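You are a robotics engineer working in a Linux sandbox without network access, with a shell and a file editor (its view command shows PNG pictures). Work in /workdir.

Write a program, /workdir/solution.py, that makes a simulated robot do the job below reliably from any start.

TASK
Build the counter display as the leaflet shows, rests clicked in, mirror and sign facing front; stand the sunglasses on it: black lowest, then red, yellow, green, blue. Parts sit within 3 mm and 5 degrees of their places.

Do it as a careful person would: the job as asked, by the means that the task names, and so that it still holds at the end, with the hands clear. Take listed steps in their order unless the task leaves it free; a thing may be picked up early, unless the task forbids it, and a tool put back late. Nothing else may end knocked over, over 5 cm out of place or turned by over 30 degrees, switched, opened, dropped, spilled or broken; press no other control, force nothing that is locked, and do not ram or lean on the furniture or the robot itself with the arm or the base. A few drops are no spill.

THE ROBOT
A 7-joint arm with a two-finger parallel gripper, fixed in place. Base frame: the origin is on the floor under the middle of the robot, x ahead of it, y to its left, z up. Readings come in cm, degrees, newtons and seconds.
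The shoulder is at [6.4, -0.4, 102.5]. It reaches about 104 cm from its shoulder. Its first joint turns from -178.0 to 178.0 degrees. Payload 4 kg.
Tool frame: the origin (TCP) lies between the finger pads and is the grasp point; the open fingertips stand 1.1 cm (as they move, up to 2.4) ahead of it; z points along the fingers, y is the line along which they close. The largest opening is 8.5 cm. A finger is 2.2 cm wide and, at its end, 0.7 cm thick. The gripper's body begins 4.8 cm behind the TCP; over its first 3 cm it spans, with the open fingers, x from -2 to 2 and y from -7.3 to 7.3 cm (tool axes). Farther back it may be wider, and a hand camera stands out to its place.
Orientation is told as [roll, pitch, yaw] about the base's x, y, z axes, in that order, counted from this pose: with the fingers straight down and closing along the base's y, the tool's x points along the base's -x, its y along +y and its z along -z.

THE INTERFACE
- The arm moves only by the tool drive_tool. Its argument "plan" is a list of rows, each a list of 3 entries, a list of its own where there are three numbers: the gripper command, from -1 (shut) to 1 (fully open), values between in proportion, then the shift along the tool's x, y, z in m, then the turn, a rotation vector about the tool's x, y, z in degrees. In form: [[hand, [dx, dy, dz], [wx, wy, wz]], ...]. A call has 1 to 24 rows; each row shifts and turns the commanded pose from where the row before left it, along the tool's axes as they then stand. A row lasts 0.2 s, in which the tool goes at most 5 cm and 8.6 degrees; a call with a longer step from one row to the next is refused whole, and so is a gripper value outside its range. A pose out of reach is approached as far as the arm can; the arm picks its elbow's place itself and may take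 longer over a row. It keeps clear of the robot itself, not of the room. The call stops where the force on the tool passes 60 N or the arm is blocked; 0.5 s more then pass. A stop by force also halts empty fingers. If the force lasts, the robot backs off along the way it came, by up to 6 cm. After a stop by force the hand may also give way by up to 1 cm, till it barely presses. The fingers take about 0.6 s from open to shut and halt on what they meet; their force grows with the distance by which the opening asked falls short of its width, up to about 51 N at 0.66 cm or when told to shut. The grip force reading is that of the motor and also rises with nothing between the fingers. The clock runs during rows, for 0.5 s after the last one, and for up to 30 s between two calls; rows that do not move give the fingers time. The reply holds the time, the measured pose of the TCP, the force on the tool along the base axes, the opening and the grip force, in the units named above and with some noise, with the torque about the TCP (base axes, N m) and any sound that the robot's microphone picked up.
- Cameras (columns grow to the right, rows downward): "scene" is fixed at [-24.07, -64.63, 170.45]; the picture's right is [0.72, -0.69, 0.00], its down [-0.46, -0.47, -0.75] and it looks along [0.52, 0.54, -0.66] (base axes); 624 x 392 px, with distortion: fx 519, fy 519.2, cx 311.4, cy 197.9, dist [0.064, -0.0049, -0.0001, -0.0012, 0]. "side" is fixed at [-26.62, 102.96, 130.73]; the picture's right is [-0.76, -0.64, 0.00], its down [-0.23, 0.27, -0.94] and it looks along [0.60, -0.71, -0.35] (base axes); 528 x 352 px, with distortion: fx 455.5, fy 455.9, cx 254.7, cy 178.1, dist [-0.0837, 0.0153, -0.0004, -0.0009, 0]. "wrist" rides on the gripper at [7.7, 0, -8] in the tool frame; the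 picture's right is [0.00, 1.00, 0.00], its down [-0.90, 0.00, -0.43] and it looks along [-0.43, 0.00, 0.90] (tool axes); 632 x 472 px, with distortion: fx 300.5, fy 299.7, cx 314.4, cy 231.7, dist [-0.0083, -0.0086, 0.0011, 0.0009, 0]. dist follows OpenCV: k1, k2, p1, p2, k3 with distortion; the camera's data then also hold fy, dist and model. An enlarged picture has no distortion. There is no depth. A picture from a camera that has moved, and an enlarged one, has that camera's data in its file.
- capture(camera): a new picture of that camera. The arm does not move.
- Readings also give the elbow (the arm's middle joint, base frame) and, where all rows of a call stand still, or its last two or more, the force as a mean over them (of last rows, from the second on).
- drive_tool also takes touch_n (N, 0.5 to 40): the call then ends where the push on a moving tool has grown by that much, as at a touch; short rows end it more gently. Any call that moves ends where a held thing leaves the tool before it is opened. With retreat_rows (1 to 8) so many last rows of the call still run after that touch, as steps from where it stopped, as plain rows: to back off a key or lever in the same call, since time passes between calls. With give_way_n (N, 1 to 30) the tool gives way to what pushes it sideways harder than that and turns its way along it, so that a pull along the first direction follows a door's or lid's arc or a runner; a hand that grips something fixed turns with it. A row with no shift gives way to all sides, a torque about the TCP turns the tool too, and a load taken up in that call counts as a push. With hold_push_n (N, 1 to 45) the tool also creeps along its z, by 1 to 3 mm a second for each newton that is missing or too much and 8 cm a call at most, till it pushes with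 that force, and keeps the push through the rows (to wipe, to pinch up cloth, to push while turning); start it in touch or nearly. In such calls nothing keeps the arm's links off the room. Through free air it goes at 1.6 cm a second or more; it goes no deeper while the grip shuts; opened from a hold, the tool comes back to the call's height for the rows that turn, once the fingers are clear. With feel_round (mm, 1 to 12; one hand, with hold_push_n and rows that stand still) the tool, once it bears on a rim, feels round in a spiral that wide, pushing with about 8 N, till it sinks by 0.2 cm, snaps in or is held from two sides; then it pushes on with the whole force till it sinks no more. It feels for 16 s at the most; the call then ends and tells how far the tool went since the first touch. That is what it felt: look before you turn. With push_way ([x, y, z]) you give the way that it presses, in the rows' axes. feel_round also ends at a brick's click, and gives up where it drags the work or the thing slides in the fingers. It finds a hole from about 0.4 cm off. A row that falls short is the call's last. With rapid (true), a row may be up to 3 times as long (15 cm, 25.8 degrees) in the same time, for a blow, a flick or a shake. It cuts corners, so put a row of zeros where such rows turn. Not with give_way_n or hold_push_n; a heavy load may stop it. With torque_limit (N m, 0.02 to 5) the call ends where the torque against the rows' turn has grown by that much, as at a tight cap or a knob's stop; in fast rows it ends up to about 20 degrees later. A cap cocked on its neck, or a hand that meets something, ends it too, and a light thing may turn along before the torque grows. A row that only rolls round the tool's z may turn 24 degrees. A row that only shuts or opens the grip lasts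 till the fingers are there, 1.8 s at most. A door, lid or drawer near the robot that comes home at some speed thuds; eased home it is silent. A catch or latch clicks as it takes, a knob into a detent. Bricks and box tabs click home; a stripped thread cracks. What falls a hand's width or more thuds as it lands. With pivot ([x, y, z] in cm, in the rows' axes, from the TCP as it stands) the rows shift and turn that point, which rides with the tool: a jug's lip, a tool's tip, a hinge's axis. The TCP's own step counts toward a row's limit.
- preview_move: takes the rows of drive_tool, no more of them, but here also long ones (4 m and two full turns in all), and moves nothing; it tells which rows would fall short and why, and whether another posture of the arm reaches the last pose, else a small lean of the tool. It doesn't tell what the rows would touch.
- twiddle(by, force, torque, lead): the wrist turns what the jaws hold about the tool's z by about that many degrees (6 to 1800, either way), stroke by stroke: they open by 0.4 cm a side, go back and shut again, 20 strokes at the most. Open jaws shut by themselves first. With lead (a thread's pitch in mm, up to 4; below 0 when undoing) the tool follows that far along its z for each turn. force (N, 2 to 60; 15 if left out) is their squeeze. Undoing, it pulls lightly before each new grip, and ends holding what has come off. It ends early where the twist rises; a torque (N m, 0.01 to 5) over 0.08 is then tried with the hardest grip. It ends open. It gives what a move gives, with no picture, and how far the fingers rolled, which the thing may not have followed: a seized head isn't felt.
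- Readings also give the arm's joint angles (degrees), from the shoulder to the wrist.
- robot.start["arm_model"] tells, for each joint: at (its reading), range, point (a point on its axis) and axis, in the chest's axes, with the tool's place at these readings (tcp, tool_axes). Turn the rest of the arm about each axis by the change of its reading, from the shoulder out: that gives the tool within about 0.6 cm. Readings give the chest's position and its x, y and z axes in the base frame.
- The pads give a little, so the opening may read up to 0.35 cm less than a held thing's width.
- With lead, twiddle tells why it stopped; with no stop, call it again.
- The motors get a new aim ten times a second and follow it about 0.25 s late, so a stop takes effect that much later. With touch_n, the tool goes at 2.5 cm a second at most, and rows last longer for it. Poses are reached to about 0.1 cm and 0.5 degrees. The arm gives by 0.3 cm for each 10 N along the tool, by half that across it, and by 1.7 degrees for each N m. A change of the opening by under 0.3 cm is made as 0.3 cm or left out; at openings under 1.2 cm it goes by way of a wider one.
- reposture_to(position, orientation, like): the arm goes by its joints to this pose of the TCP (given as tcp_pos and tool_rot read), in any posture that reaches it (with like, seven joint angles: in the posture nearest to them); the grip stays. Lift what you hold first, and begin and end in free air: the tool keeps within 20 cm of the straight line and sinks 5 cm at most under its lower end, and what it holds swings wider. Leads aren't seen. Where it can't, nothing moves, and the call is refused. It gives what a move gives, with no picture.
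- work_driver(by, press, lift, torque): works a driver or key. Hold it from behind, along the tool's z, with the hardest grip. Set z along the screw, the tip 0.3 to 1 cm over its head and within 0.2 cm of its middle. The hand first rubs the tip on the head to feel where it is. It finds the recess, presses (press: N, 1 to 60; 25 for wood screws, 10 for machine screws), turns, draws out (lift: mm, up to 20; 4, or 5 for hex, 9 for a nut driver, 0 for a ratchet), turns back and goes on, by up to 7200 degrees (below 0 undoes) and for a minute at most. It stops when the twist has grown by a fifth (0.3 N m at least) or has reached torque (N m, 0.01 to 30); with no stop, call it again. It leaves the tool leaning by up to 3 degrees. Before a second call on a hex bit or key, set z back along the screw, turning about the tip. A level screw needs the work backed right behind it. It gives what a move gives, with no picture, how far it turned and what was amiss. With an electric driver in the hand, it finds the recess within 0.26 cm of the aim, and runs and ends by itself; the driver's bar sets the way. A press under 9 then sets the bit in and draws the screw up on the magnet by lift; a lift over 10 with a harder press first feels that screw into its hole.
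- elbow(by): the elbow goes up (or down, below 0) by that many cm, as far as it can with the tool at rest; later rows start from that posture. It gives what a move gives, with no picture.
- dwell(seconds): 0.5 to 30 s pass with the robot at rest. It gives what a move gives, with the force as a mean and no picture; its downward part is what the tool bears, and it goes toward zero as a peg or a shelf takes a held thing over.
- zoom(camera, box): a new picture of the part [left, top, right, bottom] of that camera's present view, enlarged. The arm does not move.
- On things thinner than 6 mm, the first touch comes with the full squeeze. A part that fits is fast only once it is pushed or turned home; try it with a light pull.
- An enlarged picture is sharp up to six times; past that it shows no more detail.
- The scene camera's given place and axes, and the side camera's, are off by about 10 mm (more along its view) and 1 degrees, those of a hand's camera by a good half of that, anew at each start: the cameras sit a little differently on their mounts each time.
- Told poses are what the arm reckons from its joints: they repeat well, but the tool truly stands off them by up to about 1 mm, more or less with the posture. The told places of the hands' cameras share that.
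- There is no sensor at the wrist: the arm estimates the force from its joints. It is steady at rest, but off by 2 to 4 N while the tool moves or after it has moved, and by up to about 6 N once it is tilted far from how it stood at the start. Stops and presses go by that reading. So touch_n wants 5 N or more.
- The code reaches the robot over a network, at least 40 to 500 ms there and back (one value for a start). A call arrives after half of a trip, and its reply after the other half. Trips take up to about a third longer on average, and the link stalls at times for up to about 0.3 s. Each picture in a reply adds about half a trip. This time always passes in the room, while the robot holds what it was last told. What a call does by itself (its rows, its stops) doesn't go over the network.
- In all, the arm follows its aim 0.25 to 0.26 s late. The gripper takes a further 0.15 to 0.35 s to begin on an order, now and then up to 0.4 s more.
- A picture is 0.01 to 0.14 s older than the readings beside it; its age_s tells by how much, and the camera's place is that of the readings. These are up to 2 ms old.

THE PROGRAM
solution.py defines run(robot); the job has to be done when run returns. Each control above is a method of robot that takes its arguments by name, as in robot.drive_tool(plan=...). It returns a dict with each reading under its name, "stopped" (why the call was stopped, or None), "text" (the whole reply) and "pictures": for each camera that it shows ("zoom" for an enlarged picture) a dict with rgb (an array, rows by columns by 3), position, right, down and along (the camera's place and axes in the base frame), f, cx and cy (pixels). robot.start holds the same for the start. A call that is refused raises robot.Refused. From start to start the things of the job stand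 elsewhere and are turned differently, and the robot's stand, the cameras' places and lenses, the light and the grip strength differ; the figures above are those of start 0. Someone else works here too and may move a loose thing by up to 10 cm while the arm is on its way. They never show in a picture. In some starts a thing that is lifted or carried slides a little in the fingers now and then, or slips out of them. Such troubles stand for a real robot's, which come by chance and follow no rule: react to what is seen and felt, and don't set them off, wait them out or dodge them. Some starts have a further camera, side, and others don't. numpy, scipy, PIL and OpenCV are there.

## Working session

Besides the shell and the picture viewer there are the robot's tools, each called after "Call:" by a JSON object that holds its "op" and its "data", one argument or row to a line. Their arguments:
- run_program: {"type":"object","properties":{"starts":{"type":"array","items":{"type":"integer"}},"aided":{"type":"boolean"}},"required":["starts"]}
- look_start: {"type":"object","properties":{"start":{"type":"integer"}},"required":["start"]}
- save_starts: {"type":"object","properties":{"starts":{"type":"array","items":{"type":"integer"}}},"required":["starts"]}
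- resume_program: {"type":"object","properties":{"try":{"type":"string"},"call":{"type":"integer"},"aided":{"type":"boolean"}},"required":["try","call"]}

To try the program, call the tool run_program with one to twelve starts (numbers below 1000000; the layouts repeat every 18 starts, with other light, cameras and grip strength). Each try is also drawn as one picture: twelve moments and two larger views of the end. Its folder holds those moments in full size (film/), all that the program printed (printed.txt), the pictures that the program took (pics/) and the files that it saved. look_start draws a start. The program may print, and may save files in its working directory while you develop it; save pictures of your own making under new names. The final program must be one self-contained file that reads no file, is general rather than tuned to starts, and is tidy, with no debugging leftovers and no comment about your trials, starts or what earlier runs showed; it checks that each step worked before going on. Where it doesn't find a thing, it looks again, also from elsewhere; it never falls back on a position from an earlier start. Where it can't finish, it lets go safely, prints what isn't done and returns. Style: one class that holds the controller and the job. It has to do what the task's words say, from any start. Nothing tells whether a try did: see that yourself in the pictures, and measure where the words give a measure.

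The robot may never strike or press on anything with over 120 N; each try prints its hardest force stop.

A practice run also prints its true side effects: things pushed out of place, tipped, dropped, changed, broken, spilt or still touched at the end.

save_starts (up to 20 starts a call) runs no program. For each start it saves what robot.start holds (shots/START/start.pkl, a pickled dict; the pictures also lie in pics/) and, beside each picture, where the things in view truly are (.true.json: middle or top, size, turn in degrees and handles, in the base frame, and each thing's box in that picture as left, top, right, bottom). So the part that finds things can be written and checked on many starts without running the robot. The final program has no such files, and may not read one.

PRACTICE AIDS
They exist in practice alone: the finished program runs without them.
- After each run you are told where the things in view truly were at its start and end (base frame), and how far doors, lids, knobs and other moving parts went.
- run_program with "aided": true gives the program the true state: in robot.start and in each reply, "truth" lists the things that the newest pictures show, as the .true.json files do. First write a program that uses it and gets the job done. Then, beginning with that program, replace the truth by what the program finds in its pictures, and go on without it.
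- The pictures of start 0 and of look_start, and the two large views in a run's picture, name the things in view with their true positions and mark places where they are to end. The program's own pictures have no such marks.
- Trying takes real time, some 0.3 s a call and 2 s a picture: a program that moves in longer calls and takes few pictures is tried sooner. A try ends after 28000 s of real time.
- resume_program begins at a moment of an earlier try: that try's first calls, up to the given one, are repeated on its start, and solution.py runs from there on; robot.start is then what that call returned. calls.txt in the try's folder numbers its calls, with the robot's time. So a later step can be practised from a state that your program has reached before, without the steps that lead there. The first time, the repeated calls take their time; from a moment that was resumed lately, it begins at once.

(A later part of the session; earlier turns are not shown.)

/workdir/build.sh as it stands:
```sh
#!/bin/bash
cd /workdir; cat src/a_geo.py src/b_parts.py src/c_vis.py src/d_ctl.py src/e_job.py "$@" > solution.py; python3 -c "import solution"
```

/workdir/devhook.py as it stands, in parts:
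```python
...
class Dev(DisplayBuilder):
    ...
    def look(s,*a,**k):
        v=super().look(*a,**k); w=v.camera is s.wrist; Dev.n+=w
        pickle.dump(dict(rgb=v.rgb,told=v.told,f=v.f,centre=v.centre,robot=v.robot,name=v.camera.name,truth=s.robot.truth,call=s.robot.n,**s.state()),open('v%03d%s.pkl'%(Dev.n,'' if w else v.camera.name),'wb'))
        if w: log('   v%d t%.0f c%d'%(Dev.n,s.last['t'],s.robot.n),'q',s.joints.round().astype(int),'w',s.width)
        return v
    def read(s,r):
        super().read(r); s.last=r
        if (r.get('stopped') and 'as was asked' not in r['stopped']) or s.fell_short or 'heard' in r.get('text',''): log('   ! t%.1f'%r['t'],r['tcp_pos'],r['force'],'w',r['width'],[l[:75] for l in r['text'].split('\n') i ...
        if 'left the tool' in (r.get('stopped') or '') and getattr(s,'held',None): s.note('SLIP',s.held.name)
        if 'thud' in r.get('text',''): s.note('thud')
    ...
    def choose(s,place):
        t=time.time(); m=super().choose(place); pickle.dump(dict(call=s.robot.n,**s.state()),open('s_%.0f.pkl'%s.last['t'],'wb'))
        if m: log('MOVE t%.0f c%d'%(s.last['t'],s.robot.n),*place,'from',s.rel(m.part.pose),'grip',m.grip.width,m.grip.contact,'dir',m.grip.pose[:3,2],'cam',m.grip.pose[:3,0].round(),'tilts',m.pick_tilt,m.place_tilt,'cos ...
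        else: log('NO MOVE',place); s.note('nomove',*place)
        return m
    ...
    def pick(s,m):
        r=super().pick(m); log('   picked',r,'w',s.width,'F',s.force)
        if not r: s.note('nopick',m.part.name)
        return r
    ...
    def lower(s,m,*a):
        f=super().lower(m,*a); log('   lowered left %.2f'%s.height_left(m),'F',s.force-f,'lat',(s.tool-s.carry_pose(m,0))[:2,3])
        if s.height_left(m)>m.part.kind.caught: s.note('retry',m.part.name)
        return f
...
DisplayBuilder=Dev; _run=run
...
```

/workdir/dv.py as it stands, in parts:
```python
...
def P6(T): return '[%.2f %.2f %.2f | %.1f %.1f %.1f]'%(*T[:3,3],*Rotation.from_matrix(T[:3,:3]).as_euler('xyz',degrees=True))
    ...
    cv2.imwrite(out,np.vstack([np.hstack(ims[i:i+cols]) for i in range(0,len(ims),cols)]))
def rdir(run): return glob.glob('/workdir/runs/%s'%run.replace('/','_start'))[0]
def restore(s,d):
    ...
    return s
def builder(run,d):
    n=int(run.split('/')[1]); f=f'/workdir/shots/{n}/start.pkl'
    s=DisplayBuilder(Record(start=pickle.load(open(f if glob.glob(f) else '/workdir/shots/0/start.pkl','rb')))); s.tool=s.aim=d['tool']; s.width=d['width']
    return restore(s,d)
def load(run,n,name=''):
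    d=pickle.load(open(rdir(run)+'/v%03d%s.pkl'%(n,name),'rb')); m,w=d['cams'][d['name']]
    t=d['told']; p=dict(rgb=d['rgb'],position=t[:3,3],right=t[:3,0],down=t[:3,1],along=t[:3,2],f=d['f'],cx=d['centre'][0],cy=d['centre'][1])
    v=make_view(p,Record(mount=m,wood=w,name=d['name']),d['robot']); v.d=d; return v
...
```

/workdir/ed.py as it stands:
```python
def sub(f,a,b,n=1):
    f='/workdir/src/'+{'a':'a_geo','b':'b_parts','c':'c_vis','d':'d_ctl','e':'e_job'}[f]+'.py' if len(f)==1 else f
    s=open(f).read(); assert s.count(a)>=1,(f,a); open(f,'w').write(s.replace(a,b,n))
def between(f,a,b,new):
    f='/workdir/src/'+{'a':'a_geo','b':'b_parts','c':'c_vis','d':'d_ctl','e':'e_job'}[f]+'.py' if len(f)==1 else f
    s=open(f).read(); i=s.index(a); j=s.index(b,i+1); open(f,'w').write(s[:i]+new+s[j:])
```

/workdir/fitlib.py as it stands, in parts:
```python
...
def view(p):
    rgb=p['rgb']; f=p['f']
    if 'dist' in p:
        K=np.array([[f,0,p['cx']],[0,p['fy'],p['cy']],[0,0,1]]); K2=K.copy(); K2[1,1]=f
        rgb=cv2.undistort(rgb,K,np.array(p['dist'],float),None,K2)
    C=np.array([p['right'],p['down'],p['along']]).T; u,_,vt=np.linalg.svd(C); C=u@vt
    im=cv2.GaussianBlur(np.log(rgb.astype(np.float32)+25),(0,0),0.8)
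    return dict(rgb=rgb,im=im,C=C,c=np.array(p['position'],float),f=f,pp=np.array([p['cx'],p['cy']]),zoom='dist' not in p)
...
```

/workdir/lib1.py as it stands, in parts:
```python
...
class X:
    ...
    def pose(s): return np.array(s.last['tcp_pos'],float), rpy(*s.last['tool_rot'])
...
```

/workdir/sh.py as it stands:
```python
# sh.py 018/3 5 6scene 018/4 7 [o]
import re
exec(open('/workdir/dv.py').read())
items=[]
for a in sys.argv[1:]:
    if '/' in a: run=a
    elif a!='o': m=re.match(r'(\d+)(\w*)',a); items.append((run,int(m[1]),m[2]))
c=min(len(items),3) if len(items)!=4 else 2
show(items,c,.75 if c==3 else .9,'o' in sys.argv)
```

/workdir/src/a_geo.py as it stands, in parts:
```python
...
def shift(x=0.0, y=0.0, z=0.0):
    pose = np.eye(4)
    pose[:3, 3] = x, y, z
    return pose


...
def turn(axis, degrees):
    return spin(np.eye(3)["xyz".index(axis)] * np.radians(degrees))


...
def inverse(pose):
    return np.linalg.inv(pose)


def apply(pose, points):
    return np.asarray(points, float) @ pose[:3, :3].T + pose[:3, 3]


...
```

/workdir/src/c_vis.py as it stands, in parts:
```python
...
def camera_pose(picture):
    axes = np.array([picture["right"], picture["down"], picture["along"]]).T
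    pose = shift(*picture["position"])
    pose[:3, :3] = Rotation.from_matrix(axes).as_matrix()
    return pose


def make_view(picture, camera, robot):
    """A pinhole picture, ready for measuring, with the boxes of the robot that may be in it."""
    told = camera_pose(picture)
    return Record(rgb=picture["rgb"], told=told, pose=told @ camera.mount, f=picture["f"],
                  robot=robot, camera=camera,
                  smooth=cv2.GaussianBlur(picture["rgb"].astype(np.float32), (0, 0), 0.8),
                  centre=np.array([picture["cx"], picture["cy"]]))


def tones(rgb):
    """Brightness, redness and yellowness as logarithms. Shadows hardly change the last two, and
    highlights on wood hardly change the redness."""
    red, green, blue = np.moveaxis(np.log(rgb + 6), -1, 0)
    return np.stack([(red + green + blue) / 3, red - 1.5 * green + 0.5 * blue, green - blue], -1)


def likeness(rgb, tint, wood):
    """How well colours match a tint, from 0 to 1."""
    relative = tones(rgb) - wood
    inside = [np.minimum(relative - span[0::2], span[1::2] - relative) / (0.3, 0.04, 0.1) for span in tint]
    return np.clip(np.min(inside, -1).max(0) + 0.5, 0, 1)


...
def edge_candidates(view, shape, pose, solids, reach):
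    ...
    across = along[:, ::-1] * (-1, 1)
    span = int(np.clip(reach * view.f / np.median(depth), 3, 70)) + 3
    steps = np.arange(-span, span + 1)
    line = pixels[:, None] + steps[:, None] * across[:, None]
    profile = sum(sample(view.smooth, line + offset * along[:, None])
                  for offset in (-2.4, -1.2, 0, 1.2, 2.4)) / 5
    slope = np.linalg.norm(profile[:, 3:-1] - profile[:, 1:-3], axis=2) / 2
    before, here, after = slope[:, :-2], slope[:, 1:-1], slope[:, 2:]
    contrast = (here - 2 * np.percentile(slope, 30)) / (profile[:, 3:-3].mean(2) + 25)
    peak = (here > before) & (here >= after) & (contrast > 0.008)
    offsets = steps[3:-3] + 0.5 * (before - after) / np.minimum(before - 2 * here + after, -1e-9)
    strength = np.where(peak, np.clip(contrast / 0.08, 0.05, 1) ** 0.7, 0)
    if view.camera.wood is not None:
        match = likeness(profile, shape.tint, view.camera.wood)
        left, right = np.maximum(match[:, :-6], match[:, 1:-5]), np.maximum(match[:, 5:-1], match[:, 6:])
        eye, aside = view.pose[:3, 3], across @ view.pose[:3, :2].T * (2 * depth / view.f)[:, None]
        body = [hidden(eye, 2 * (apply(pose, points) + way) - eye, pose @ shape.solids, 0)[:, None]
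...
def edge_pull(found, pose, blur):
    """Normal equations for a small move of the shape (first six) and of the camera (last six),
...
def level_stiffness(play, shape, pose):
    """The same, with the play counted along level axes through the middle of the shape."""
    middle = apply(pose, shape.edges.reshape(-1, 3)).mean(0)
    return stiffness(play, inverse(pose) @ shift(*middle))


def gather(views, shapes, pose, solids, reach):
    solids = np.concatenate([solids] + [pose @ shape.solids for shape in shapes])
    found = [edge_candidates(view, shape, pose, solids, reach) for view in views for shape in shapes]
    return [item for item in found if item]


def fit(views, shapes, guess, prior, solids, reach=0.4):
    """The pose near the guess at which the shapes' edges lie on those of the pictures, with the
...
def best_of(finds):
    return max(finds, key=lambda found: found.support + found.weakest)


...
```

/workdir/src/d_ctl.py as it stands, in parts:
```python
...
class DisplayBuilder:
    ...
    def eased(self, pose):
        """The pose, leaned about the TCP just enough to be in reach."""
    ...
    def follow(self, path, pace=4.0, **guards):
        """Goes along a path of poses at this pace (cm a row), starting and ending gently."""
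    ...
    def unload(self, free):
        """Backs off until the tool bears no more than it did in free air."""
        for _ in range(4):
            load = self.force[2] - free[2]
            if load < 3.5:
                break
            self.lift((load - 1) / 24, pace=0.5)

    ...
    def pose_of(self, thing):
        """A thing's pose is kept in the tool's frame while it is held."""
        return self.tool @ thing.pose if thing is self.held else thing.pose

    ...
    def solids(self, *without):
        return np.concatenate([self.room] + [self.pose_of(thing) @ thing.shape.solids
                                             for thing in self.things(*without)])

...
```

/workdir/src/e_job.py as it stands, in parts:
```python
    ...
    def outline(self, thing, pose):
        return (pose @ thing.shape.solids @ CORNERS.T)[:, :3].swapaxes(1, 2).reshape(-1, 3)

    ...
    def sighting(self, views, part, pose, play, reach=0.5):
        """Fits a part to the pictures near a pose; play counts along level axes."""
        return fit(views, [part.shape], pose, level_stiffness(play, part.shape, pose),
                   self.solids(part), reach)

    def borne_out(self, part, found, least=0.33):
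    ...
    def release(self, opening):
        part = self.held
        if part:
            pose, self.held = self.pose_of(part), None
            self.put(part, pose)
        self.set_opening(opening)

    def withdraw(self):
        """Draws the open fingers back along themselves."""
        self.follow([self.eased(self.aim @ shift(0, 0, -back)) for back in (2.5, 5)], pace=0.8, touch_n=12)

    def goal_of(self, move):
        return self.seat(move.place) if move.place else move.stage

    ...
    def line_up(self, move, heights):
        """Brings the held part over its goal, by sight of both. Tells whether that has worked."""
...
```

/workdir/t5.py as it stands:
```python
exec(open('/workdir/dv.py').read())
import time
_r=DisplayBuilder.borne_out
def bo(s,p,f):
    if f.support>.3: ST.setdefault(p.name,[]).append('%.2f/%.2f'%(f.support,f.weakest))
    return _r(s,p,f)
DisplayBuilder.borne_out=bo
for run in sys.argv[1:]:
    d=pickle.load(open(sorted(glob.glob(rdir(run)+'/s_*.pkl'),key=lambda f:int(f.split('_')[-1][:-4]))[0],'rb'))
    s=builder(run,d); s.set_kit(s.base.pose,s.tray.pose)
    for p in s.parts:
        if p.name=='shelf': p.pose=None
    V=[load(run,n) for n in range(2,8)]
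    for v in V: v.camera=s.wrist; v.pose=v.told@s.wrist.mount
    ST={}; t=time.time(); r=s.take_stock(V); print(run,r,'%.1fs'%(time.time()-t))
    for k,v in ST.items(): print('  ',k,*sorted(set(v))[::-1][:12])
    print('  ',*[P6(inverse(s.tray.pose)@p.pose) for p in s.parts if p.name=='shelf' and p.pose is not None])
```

View /workdir/v/a.png

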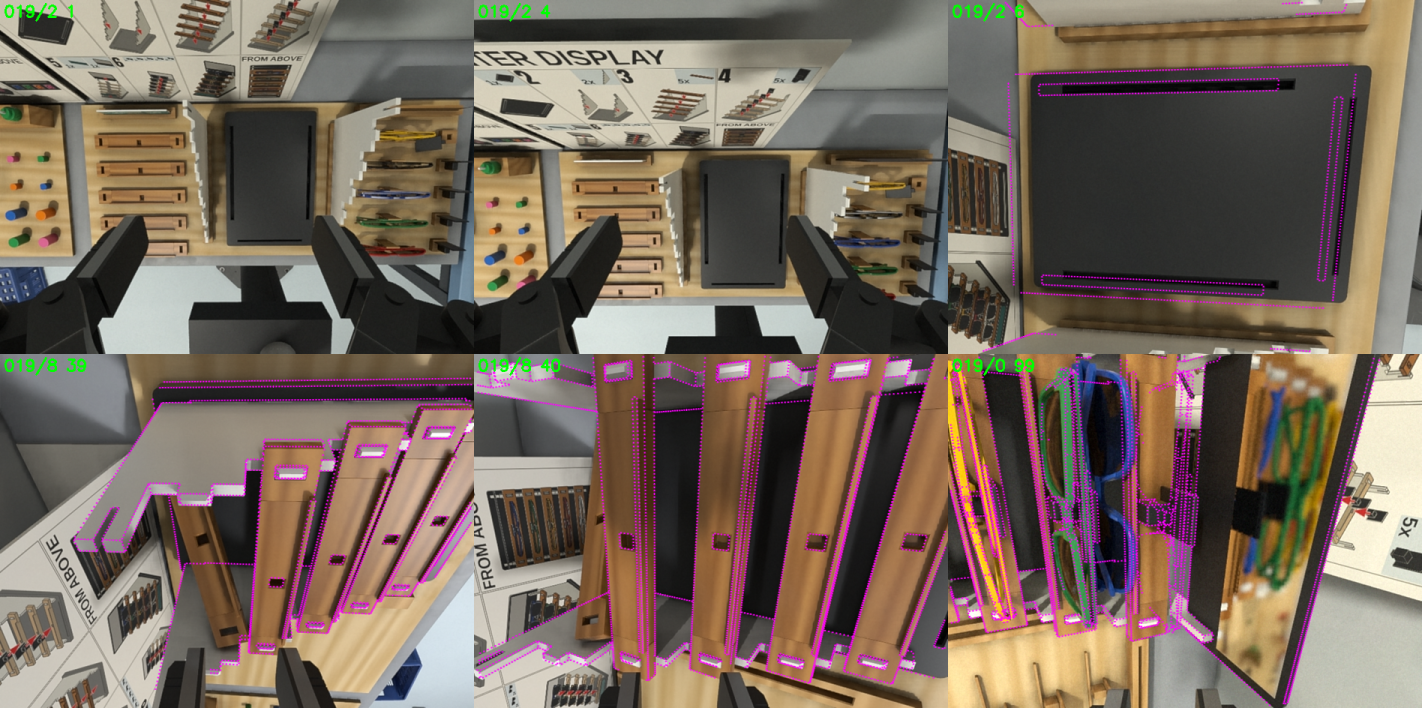

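```bash
cd /workdir && python3 - <<'E'
src=open('dv.py').read()
i=src.index('def rdir'); j=src.index('def builder')
open('resume.py','w').write('''
import glob
'''+src[i:j]+'''
def resumed(robot,run,t):
    n=int(run.split('/')[1]); real=robot.start
    class R:
        start=pickle.load(open(f'/workdir/shots/{n}/start.pkl' if n<18 else rdir(run)+'/start.pkl','rb'))
        def __getattr__(s,k): return getattr(robot,k)
    s=Dev(R()); s.read(real); d=pickle.load(open(rdir(run)+'/s_%d.pkl'%t,'rb')); restore(s,d); s.robot.n=d['call']
    s.cameras={k:c for k,c in s.cameras.items() if k in d['cams']}
    return s
SHOTS=[]
def snap(s,part,label,cams=('side',),margin=3):
    for c in cams:
        v=DisplayBuilder.__mro__[1].look(s,s.outline(part,s.pose_of(part)),margin,s.cameras.get(c))
        im=v.rgb[:,:,::-1].copy(); cv2.putText(im,label,(5,25),0,.8,(0,255,0),2); SHOTS.append(cv2.resize(im,(420,290),interpolation=cv2.INTER_AREA))
    ims=SHOTS+[SHOTS[0]*0]*(-len(SHOTS)%3)
    cv2.imwrite('sheet.png',np.vstack([np.hstack(ims[i:i+3]) for i in range(0,len(ims),3)]))
def guarded(f):
    def run(robot):
        global _run
        _run=f; _devrun(robot)
    return run
_devrun=run
''')
E
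python3 - <<'E'
from ed import *
sub('devhook.py',"    t=time.time()\n    try: _run","    t=time.time()\n    if 'arm_model' in robot.start: pickle.dump(robot.start,open('start.pkl','wb'))\n    try: _run")
E
cat > e1.py <<'E'
@guarded
def run(robot):
    s=resumed(robot,'019/0',764)
    m=s.choose(('glasses',4)); s.pick(m); p=m.part
    s.line_up(m,(2.2,.6)); free=s.lower(m); s.unload(free)
    C=('side','wrist')
    snap(s,p,'lowered',C)
    grip=m.grip
    contact = apply(s.pose_of(p), grip.contact)
    push = apply(s.goal_of(m) @ shift(0.2), grip.contact) - contact
    s.release(grip.width + 0.85); snap(s,p,'open',C)
    for k in range(2):
        s.follow([shift(*push[:2]/2, 0) @ s.aim], pace=0.3, touch_n=8); snap(s,p,'push%d'%k,C)
    s.follow([s.eased(shift(-0.3, 0, 2.3) @ s.aim)], pace=0.6); snap(s,p,'up',C)
    s.withdraw(); snap(s,p,'away',C)
E
./build.sh devhook.py resume.py e1.py; rm -f log.txt moves.txt; awk '$1>566 && $1<576' runs/019_start0/moves.txt | cut -c1-60; python3 sh.py 019/1 35 18 o
```

```text
567 drive_ 2 t756.2 [54.4, 4.1, 95.07] [-1.8, -0.1, 91.1] F 
568 drive_ 10 touch_n t758.8 [54.36, 4.01, 92.65] [-2.1, 0.1
569 drive_ 2 t759.7 [54.37, 4.01, 92.65] [-2.1, 0.1, 91.2] F
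570 drive_ 2 t761.1 [54.39, 4.02, 92.54] [-2.0, 0.1, 91.1] F
571 drive_ 8 touch_n t764.0 [54.18, 3.96, 97.56] [-2.0, 0.1,
575 drive_ 24 t770.7 [48.16, -12.59, 97.62] [-1.1, -0.4, -10
```

View /workdir/v/a.png

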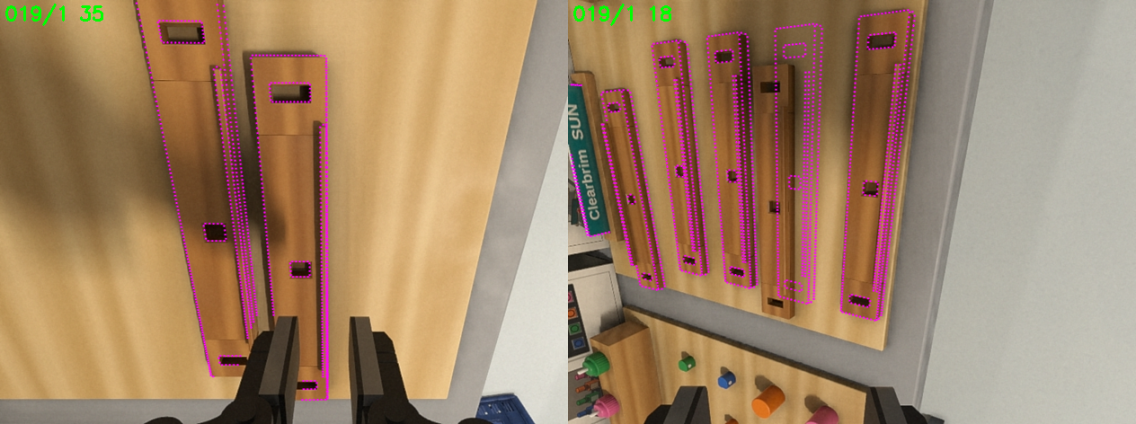

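```bash
cd /workdir && cat > t7.py <<'E'
exec(open('/workdir/dv.py').read())
v=load('019/1',35); s=builder('019/1',v.d)
p=[p for p in s.parts if p.name=='shelf' and p.place is None and abs((inverse(s.tray.pose)@p.pose)[0,3]+7.6)<.5][0]
for r in (.7,.5,.3,.2):
  for fl in (0,180):
    f=s.sighting([v],p,p.pose@turn('z',fl),(.4,.4,.08,.5,.5,3),r); print(r,'%.2f/%.2f'%(f.support,f.weakest),f.count,P6(inverse(p.pose)@f.pose),end='   ')
  print()
E
python3 t7.py
```

```text
0.7 0.41/0.35 308 [0.18 0.05 -0.01 | 0.0 0.0 -1.4]   0.7 0.55/0.50 250 [0.17 0.05 -0.00 | 0.0 -0.0 178.9]   
0.5 0.42/0.36 308 [0.18 0.05 -0.01 | 0.0 0.0 -1.4]   0.5 0.55/0.50 250 [0.17 0.05 -0.00 | 0.0 -0.0 178.9]   
0.3 0.42/0.36 308 [0.18 0.05 -0.01 | 0.0 0.0 -1.4]   0.3 0.55/0.50 250 [0.17 0.05 -0.00 | 0.0 -0.0 178.9]   
0.2 0.44/0.35 312 [-0.00 0.05 -0.02 | 0.1 -0.0 0.0]   0.2 0.55/0.49 250 [0.17 0.05 -0.00 | 0.0 -0.0 178.9]   
```

Call:
{"op": "resume_program", "data": {
  "try": "019_start0",
  "call": 571,
  "aided": true
}}

```text
start 0: the program ran to its end; ended at 799 s after 34 calls; force stops 0; side effects: none; picture: runs/020_start0/film.png
truly, at the start (base frame, cm): stepped side middle [50.1, 21.2, 84.3], turned -90.0 degrees; stepped side middle [50.1, -6.2, 84.3], turned -90.0 degrees; display shelf middle [34.8, 35.5, 75.6], turned -90.0 degrees; black display sunglasses middle [53.1, -17.7, 77.3], turned -90.0 degrees; display shelf middle [40.8, 35.5, 75.6], turned -90.0 degrees; red display sunglasses middle [35.1, -17.7, 77.3], turned -90.0 degrees; display shelf middle [46.8, 35.5, 75.6], turned -90.0 degrees; yellow display sunglasses middle [59.1, -17.7, 77.3], turned -90.0 degrees; display shelf middle [52.8, 35.5, 75.6], turned -90.0 degrees; green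 display sunglasses middle [41.1, -17.7, 77.3], turned -90.0 degrees; display shelf middle [58.8, 35.5, 75.6], turned -90.0 degrees; blue display sunglasses middle [47.1, -17.7, 77.3], turned -90.0 degrees; display mirror middle [64.8, -21.0, 80.5], turned -90.0 degrees; name sign middle [64.8, 35.5, 76.7], turned -90.0 degrees; nose rest middle [35.3, -30.5, 77.6], turned -90.0 degrees; nose rest middle [41.3, -30.5, 77.6], turned -90.0 degrees
truly, at the end (base frame, cm): stepped side middle [51.2, 15.8, 84.7], turned -90.0 degrees; stepped side middle [51.2, -0.6, 84.7], turned -90.0 degrees; display shelf middle [50.2, 7.6, 84.4], turned -90.0 degrees; black display sunglasses middle [40.1, 7.4, 81.4], turned -90.0 degrees; display shelf middle [40.6, 7.5, 78.8], turned -90.0 degrees; red display sunglasses middle [44.9, 7.5, 84.2], turned -89.0 degrees; display shelf middle [45.4, 7.6, 81.6], turned -90.0 degrees; yellow display sunglasses middle [49.7, 7.6, 87.0], turned -89.0 degrees; display shelf middle [59.8, 7.6, 90.0], turned -90.0 degrees; green display sunglasses middle [54.5, 7.5, 89.8], turned -89.0 degrees; display shelf middle [55.0, 7.6, 87.2], turned -90.0 degrees; blue display sunglasses middle [57.4, 8.1, 88.8], turned -91.0 degrees; display mirror middle [63.2, 7.6, 95.8], turned -90.0 degrees; name sign middle [37.1, 7.5, 77.1], turned -90.0 degrees; nose rest middle [40.5, 7.5, 80.8], turned -90.0 degrees; nose rest middle [45.3, 7.6, 83.6], turned -90.0 degrees
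notes [] real 64
```

View /workdir/runs/020_start0/sheet.png

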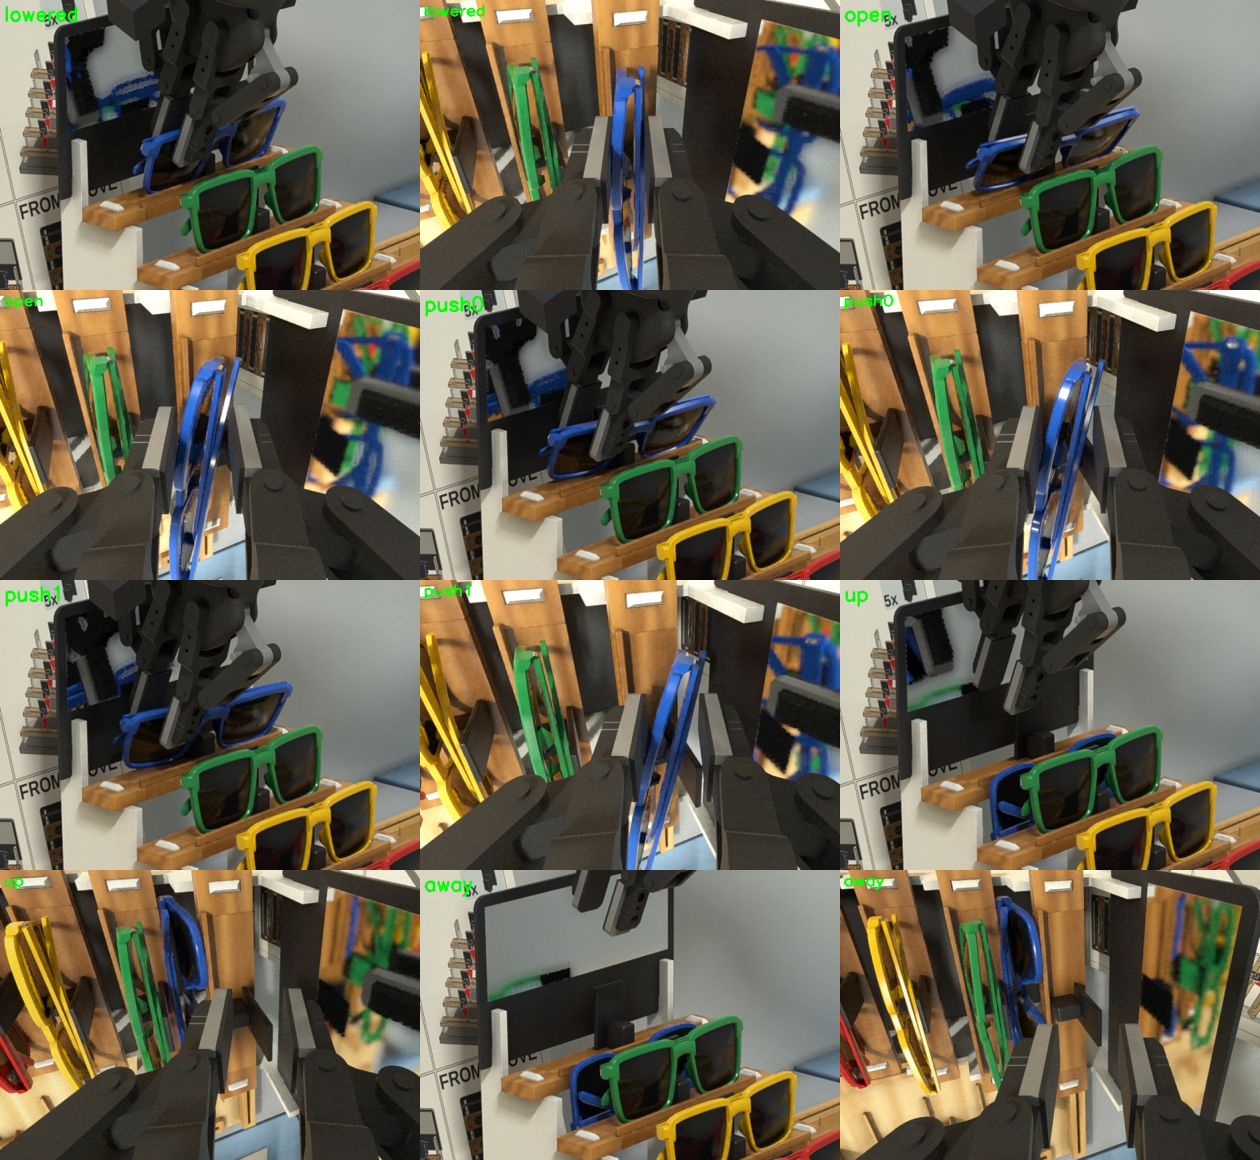

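```bash
cd /workdir; cat >> dv.py <<'E'
def weights(v,s,p,pose):
    im=cv2.resize(v.rgb[:,:,::-1].copy(),None,fx=1,fy=1)
    for it in gather([v],[p.shape],pose,s.solids(p),.1):
        for q,w in zip(it.pixels,edge_pull(it,pose,.02)[2]): cv2.circle(im,tuple(int(round(a*16)) for a in q),20,(0,int(255*w),int(255*(1-w))),-1,cv2.LINE_AA,4)
    return im
E
cat >> t7.py <<'E'
F=[s.sighting([v],p,p.pose@turn('z',fl),(.4,.4,.08,.5,.5,3),.2) for fl in (0,180)]
ims=[v.rgb[:,:,::-1]]+[weights(v,s,p,f.pose) for f in F]+[np.repeat((255*likeness(v.smooth,p.shape.tint,v.camera.wood))[...,None],3,2).astype(np.uint8)]
cv2.imwrite('v/a.png',cv2.resize(np.hstack([i[30:460,190:400] for i in ims]),None,fx=1.5,fy=1.5))
E
python3 t7.py >/dev/null
```

```text
(no output)
```

View /workdir/v/a.png

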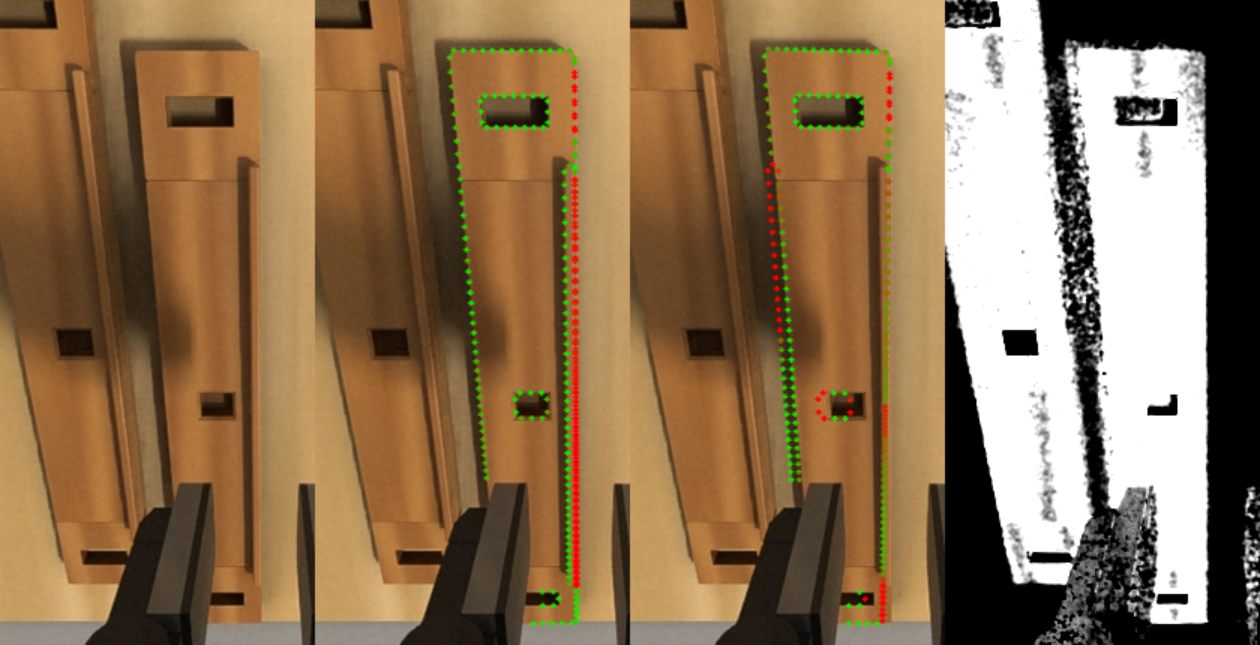

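```bash
cd /workdir && python3 - <<'E'
from ed import *
between('c','    told = camera_pose(picture)\n','def tones','''    told = camera_pose(picture)
    smooth = cv2.GaussianBlur(picture["rgb"].astype(np.float32), (0, 0), 0.8)
    lines = cv2.blur(smooth, (1, 5))
    grain = np.median(np.linalg.norm(lines[:, 2:] - lines[:, :-2], axis=2)) / 2
    return Record(rgb=picture["rgb"], smooth=smooth, grain=grain, told=told, pose=told @ camera.mount,
                  f=picture["f"], centre=np.array([picture["cx"], picture["cy"]]), robot=robot, camera=camera)


''')
sub('c','2 * np.percentile(slope, 30)','2 * view.grain')
sub('e','''        return fit(views, [part.shape], pose, level_stiffness(play, part.shape, pose),
                   self.solids(part), reach)
''','''        prior, solids = level_stiffness(play, part.shape, pose), self.solids(part)
        return best_of(fit(views, [part.shape], pose, prior, solids, distance) for distance in (reach, 0.2))
''')
E
python3 t7.py | head -4; python3 t4.py 018/0 018/4 018/1 018/2 019/0 019/13;  python3 t5.py 018/0 018/1 018/2 018/4 018/8 018/13 | grep -v "sign\|side\|mirror"
```

```text
0.7 0.65/0.61 312 [-0.00 0.05 -0.02 | 0.1 -0.0 0.0]   0.7 0.53/0.43 251 [0.01 0.06 0.01 | 0.0 -0.1 -179.9]   
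0.5 0.68/0.65 312 [-0.01 0.05 -0.02 | 0.0 -0.0 0.0]   0.5 0.53/0.46 252 [0.07 0.06 0.02 | 0.0 -0.1 -179.4]   
0.3 0.68/0.64 312 [-0.00 0.05 -0.02 | 0.1 -0.0 0.0]   0.3 0.53/0.43 251 [0.01 0.06 0.01 | 0.0 -0.1 -179.9]   
0.2 0.64/0.59 312 [-0.00 0.05 -0.02 | 0.1 -0.0 0.0]   0.2 0.53/0.43 251 [0.01 0.06 0.01 | 0.0 -0.1 -179.9]   
('side', 'seen') 12 true sup 0.66/0.76 weak 0.46/0.49 cnt 159 | false sup 0.69/0.76 weak 0.36/0.48
('side', 'held') 24 true sup 0.64/0.70 weak 0.42/0.47 cnt 156 | false sup 0.53/0.67 weak 0.26/0.44
('side', 'seated') 12 true sup 0.65/0.72 weak 0.44/0.53 cnt 165 | false sup 0.65/0.74 weak 0.39/0.51
('shelf', 'seen') 24 true sup 0.62/0.83 weak 0.56/0.82 cnt 217 | false sup 0.60/0.68 weak 0.25/0.30
('shelf', 'held') 24 true sup 0.78/0.84 weak 0.76/0.81 cnt 172 | false sup 0.64/0.68 weak 0.26/0.32
('shelf', 'seated') 23 true sup 0.84/0.86 weak 0.76/0.82 cnt 220 | false sup 0.66/0.70 weak 0.27/0.33
('rest', 'seen') 16 true sup 0.62/0.66 weak 0.46/0.51 cnt 225 | false sup 0.27/0.38 weak 0.09/0.13
('rest', 'held') 16 true sup 0.55/0.66 weak 0.47/0.59 cnt 80 | false sup 0.31/0.37 weak 0.15/0.22
('rest', 'seated') 16 true sup 0.49/0.61 weak 0.42/0.51 cnt 139 | false sup 0.26/0.38 weak 0.13/0.21
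('sign', 'seen') 4 true sup 0.86/0.87 weak 0.69/0.79 cnt 132 | false sup 0.72/0.73 weak 0.50/0.51
('sign', 'held') 8 true sup 0.70/0.74 weak 0.55/0.69 cnt 50 | false sup 0.56/0.62 weak 0.35/0.41
('sign', 'seated') 4 true sup 0.73/0.74 weak 0.72/0.74 cnt 109 | false sup 0.62/0.65 weak 0.38/0.45
('mirror', 'seen') 11 true sup 0.56/0.76 weak 0.37/0.51 cnt 127 | false sup 0.76/0.83 weak 0.47/0.74
('mirror', 'held') 16 true sup 0.63/0.67 weak 0.43/0.54 cnt 65 | false sup 0.64/0.71 weak 0.34/0.48
('mirror', 'seated') 9 true sup 0.69/0.73 weak 0.56/0.58 cnt 123 | false sup 0.68/0.75 weak 0.41/0.47
('glasses', 'seen') 4 true sup 0.60/0.65 weak 0.31/0.38 cnt 441 | false sup 0.52/0.53 weak 0.18/0.22
('glasses', 'held') 4 true sup 0.62/0.63 weak 0.26/0.28 cnt 293 | false sup 0.56/0.57 weak 0.27/0.28
('glasses', 'seated') 4 true sup 0.61/0.65 weak 0.42/0.43 cnt 365 | false sup 0.51/0.52 weak 0.19/0.23Traceback (most recent call last):
  File "/workdir/t5.py", line 15, in <module>
    ST={}; t=time.time(); r=s.take_stock(V); print(run,r,'%.1fs'%(time.time()-t))
                            ~~~~~~~~~~~~^^^
  File "<string>", line 1192, in take_stock
  File "<string>", line 1218, in search
TypeError: bo() takes 3 positional arguments but 4 were given
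```

```bash
cd /workdir && wc -l src/*.py
```

```text
  175 src/a_geo.py
  227 src/b_parts.py
  328 src/c_vis.py
  274 src/d_ctl.py
  656 src/e_job.py
 1660 total
```

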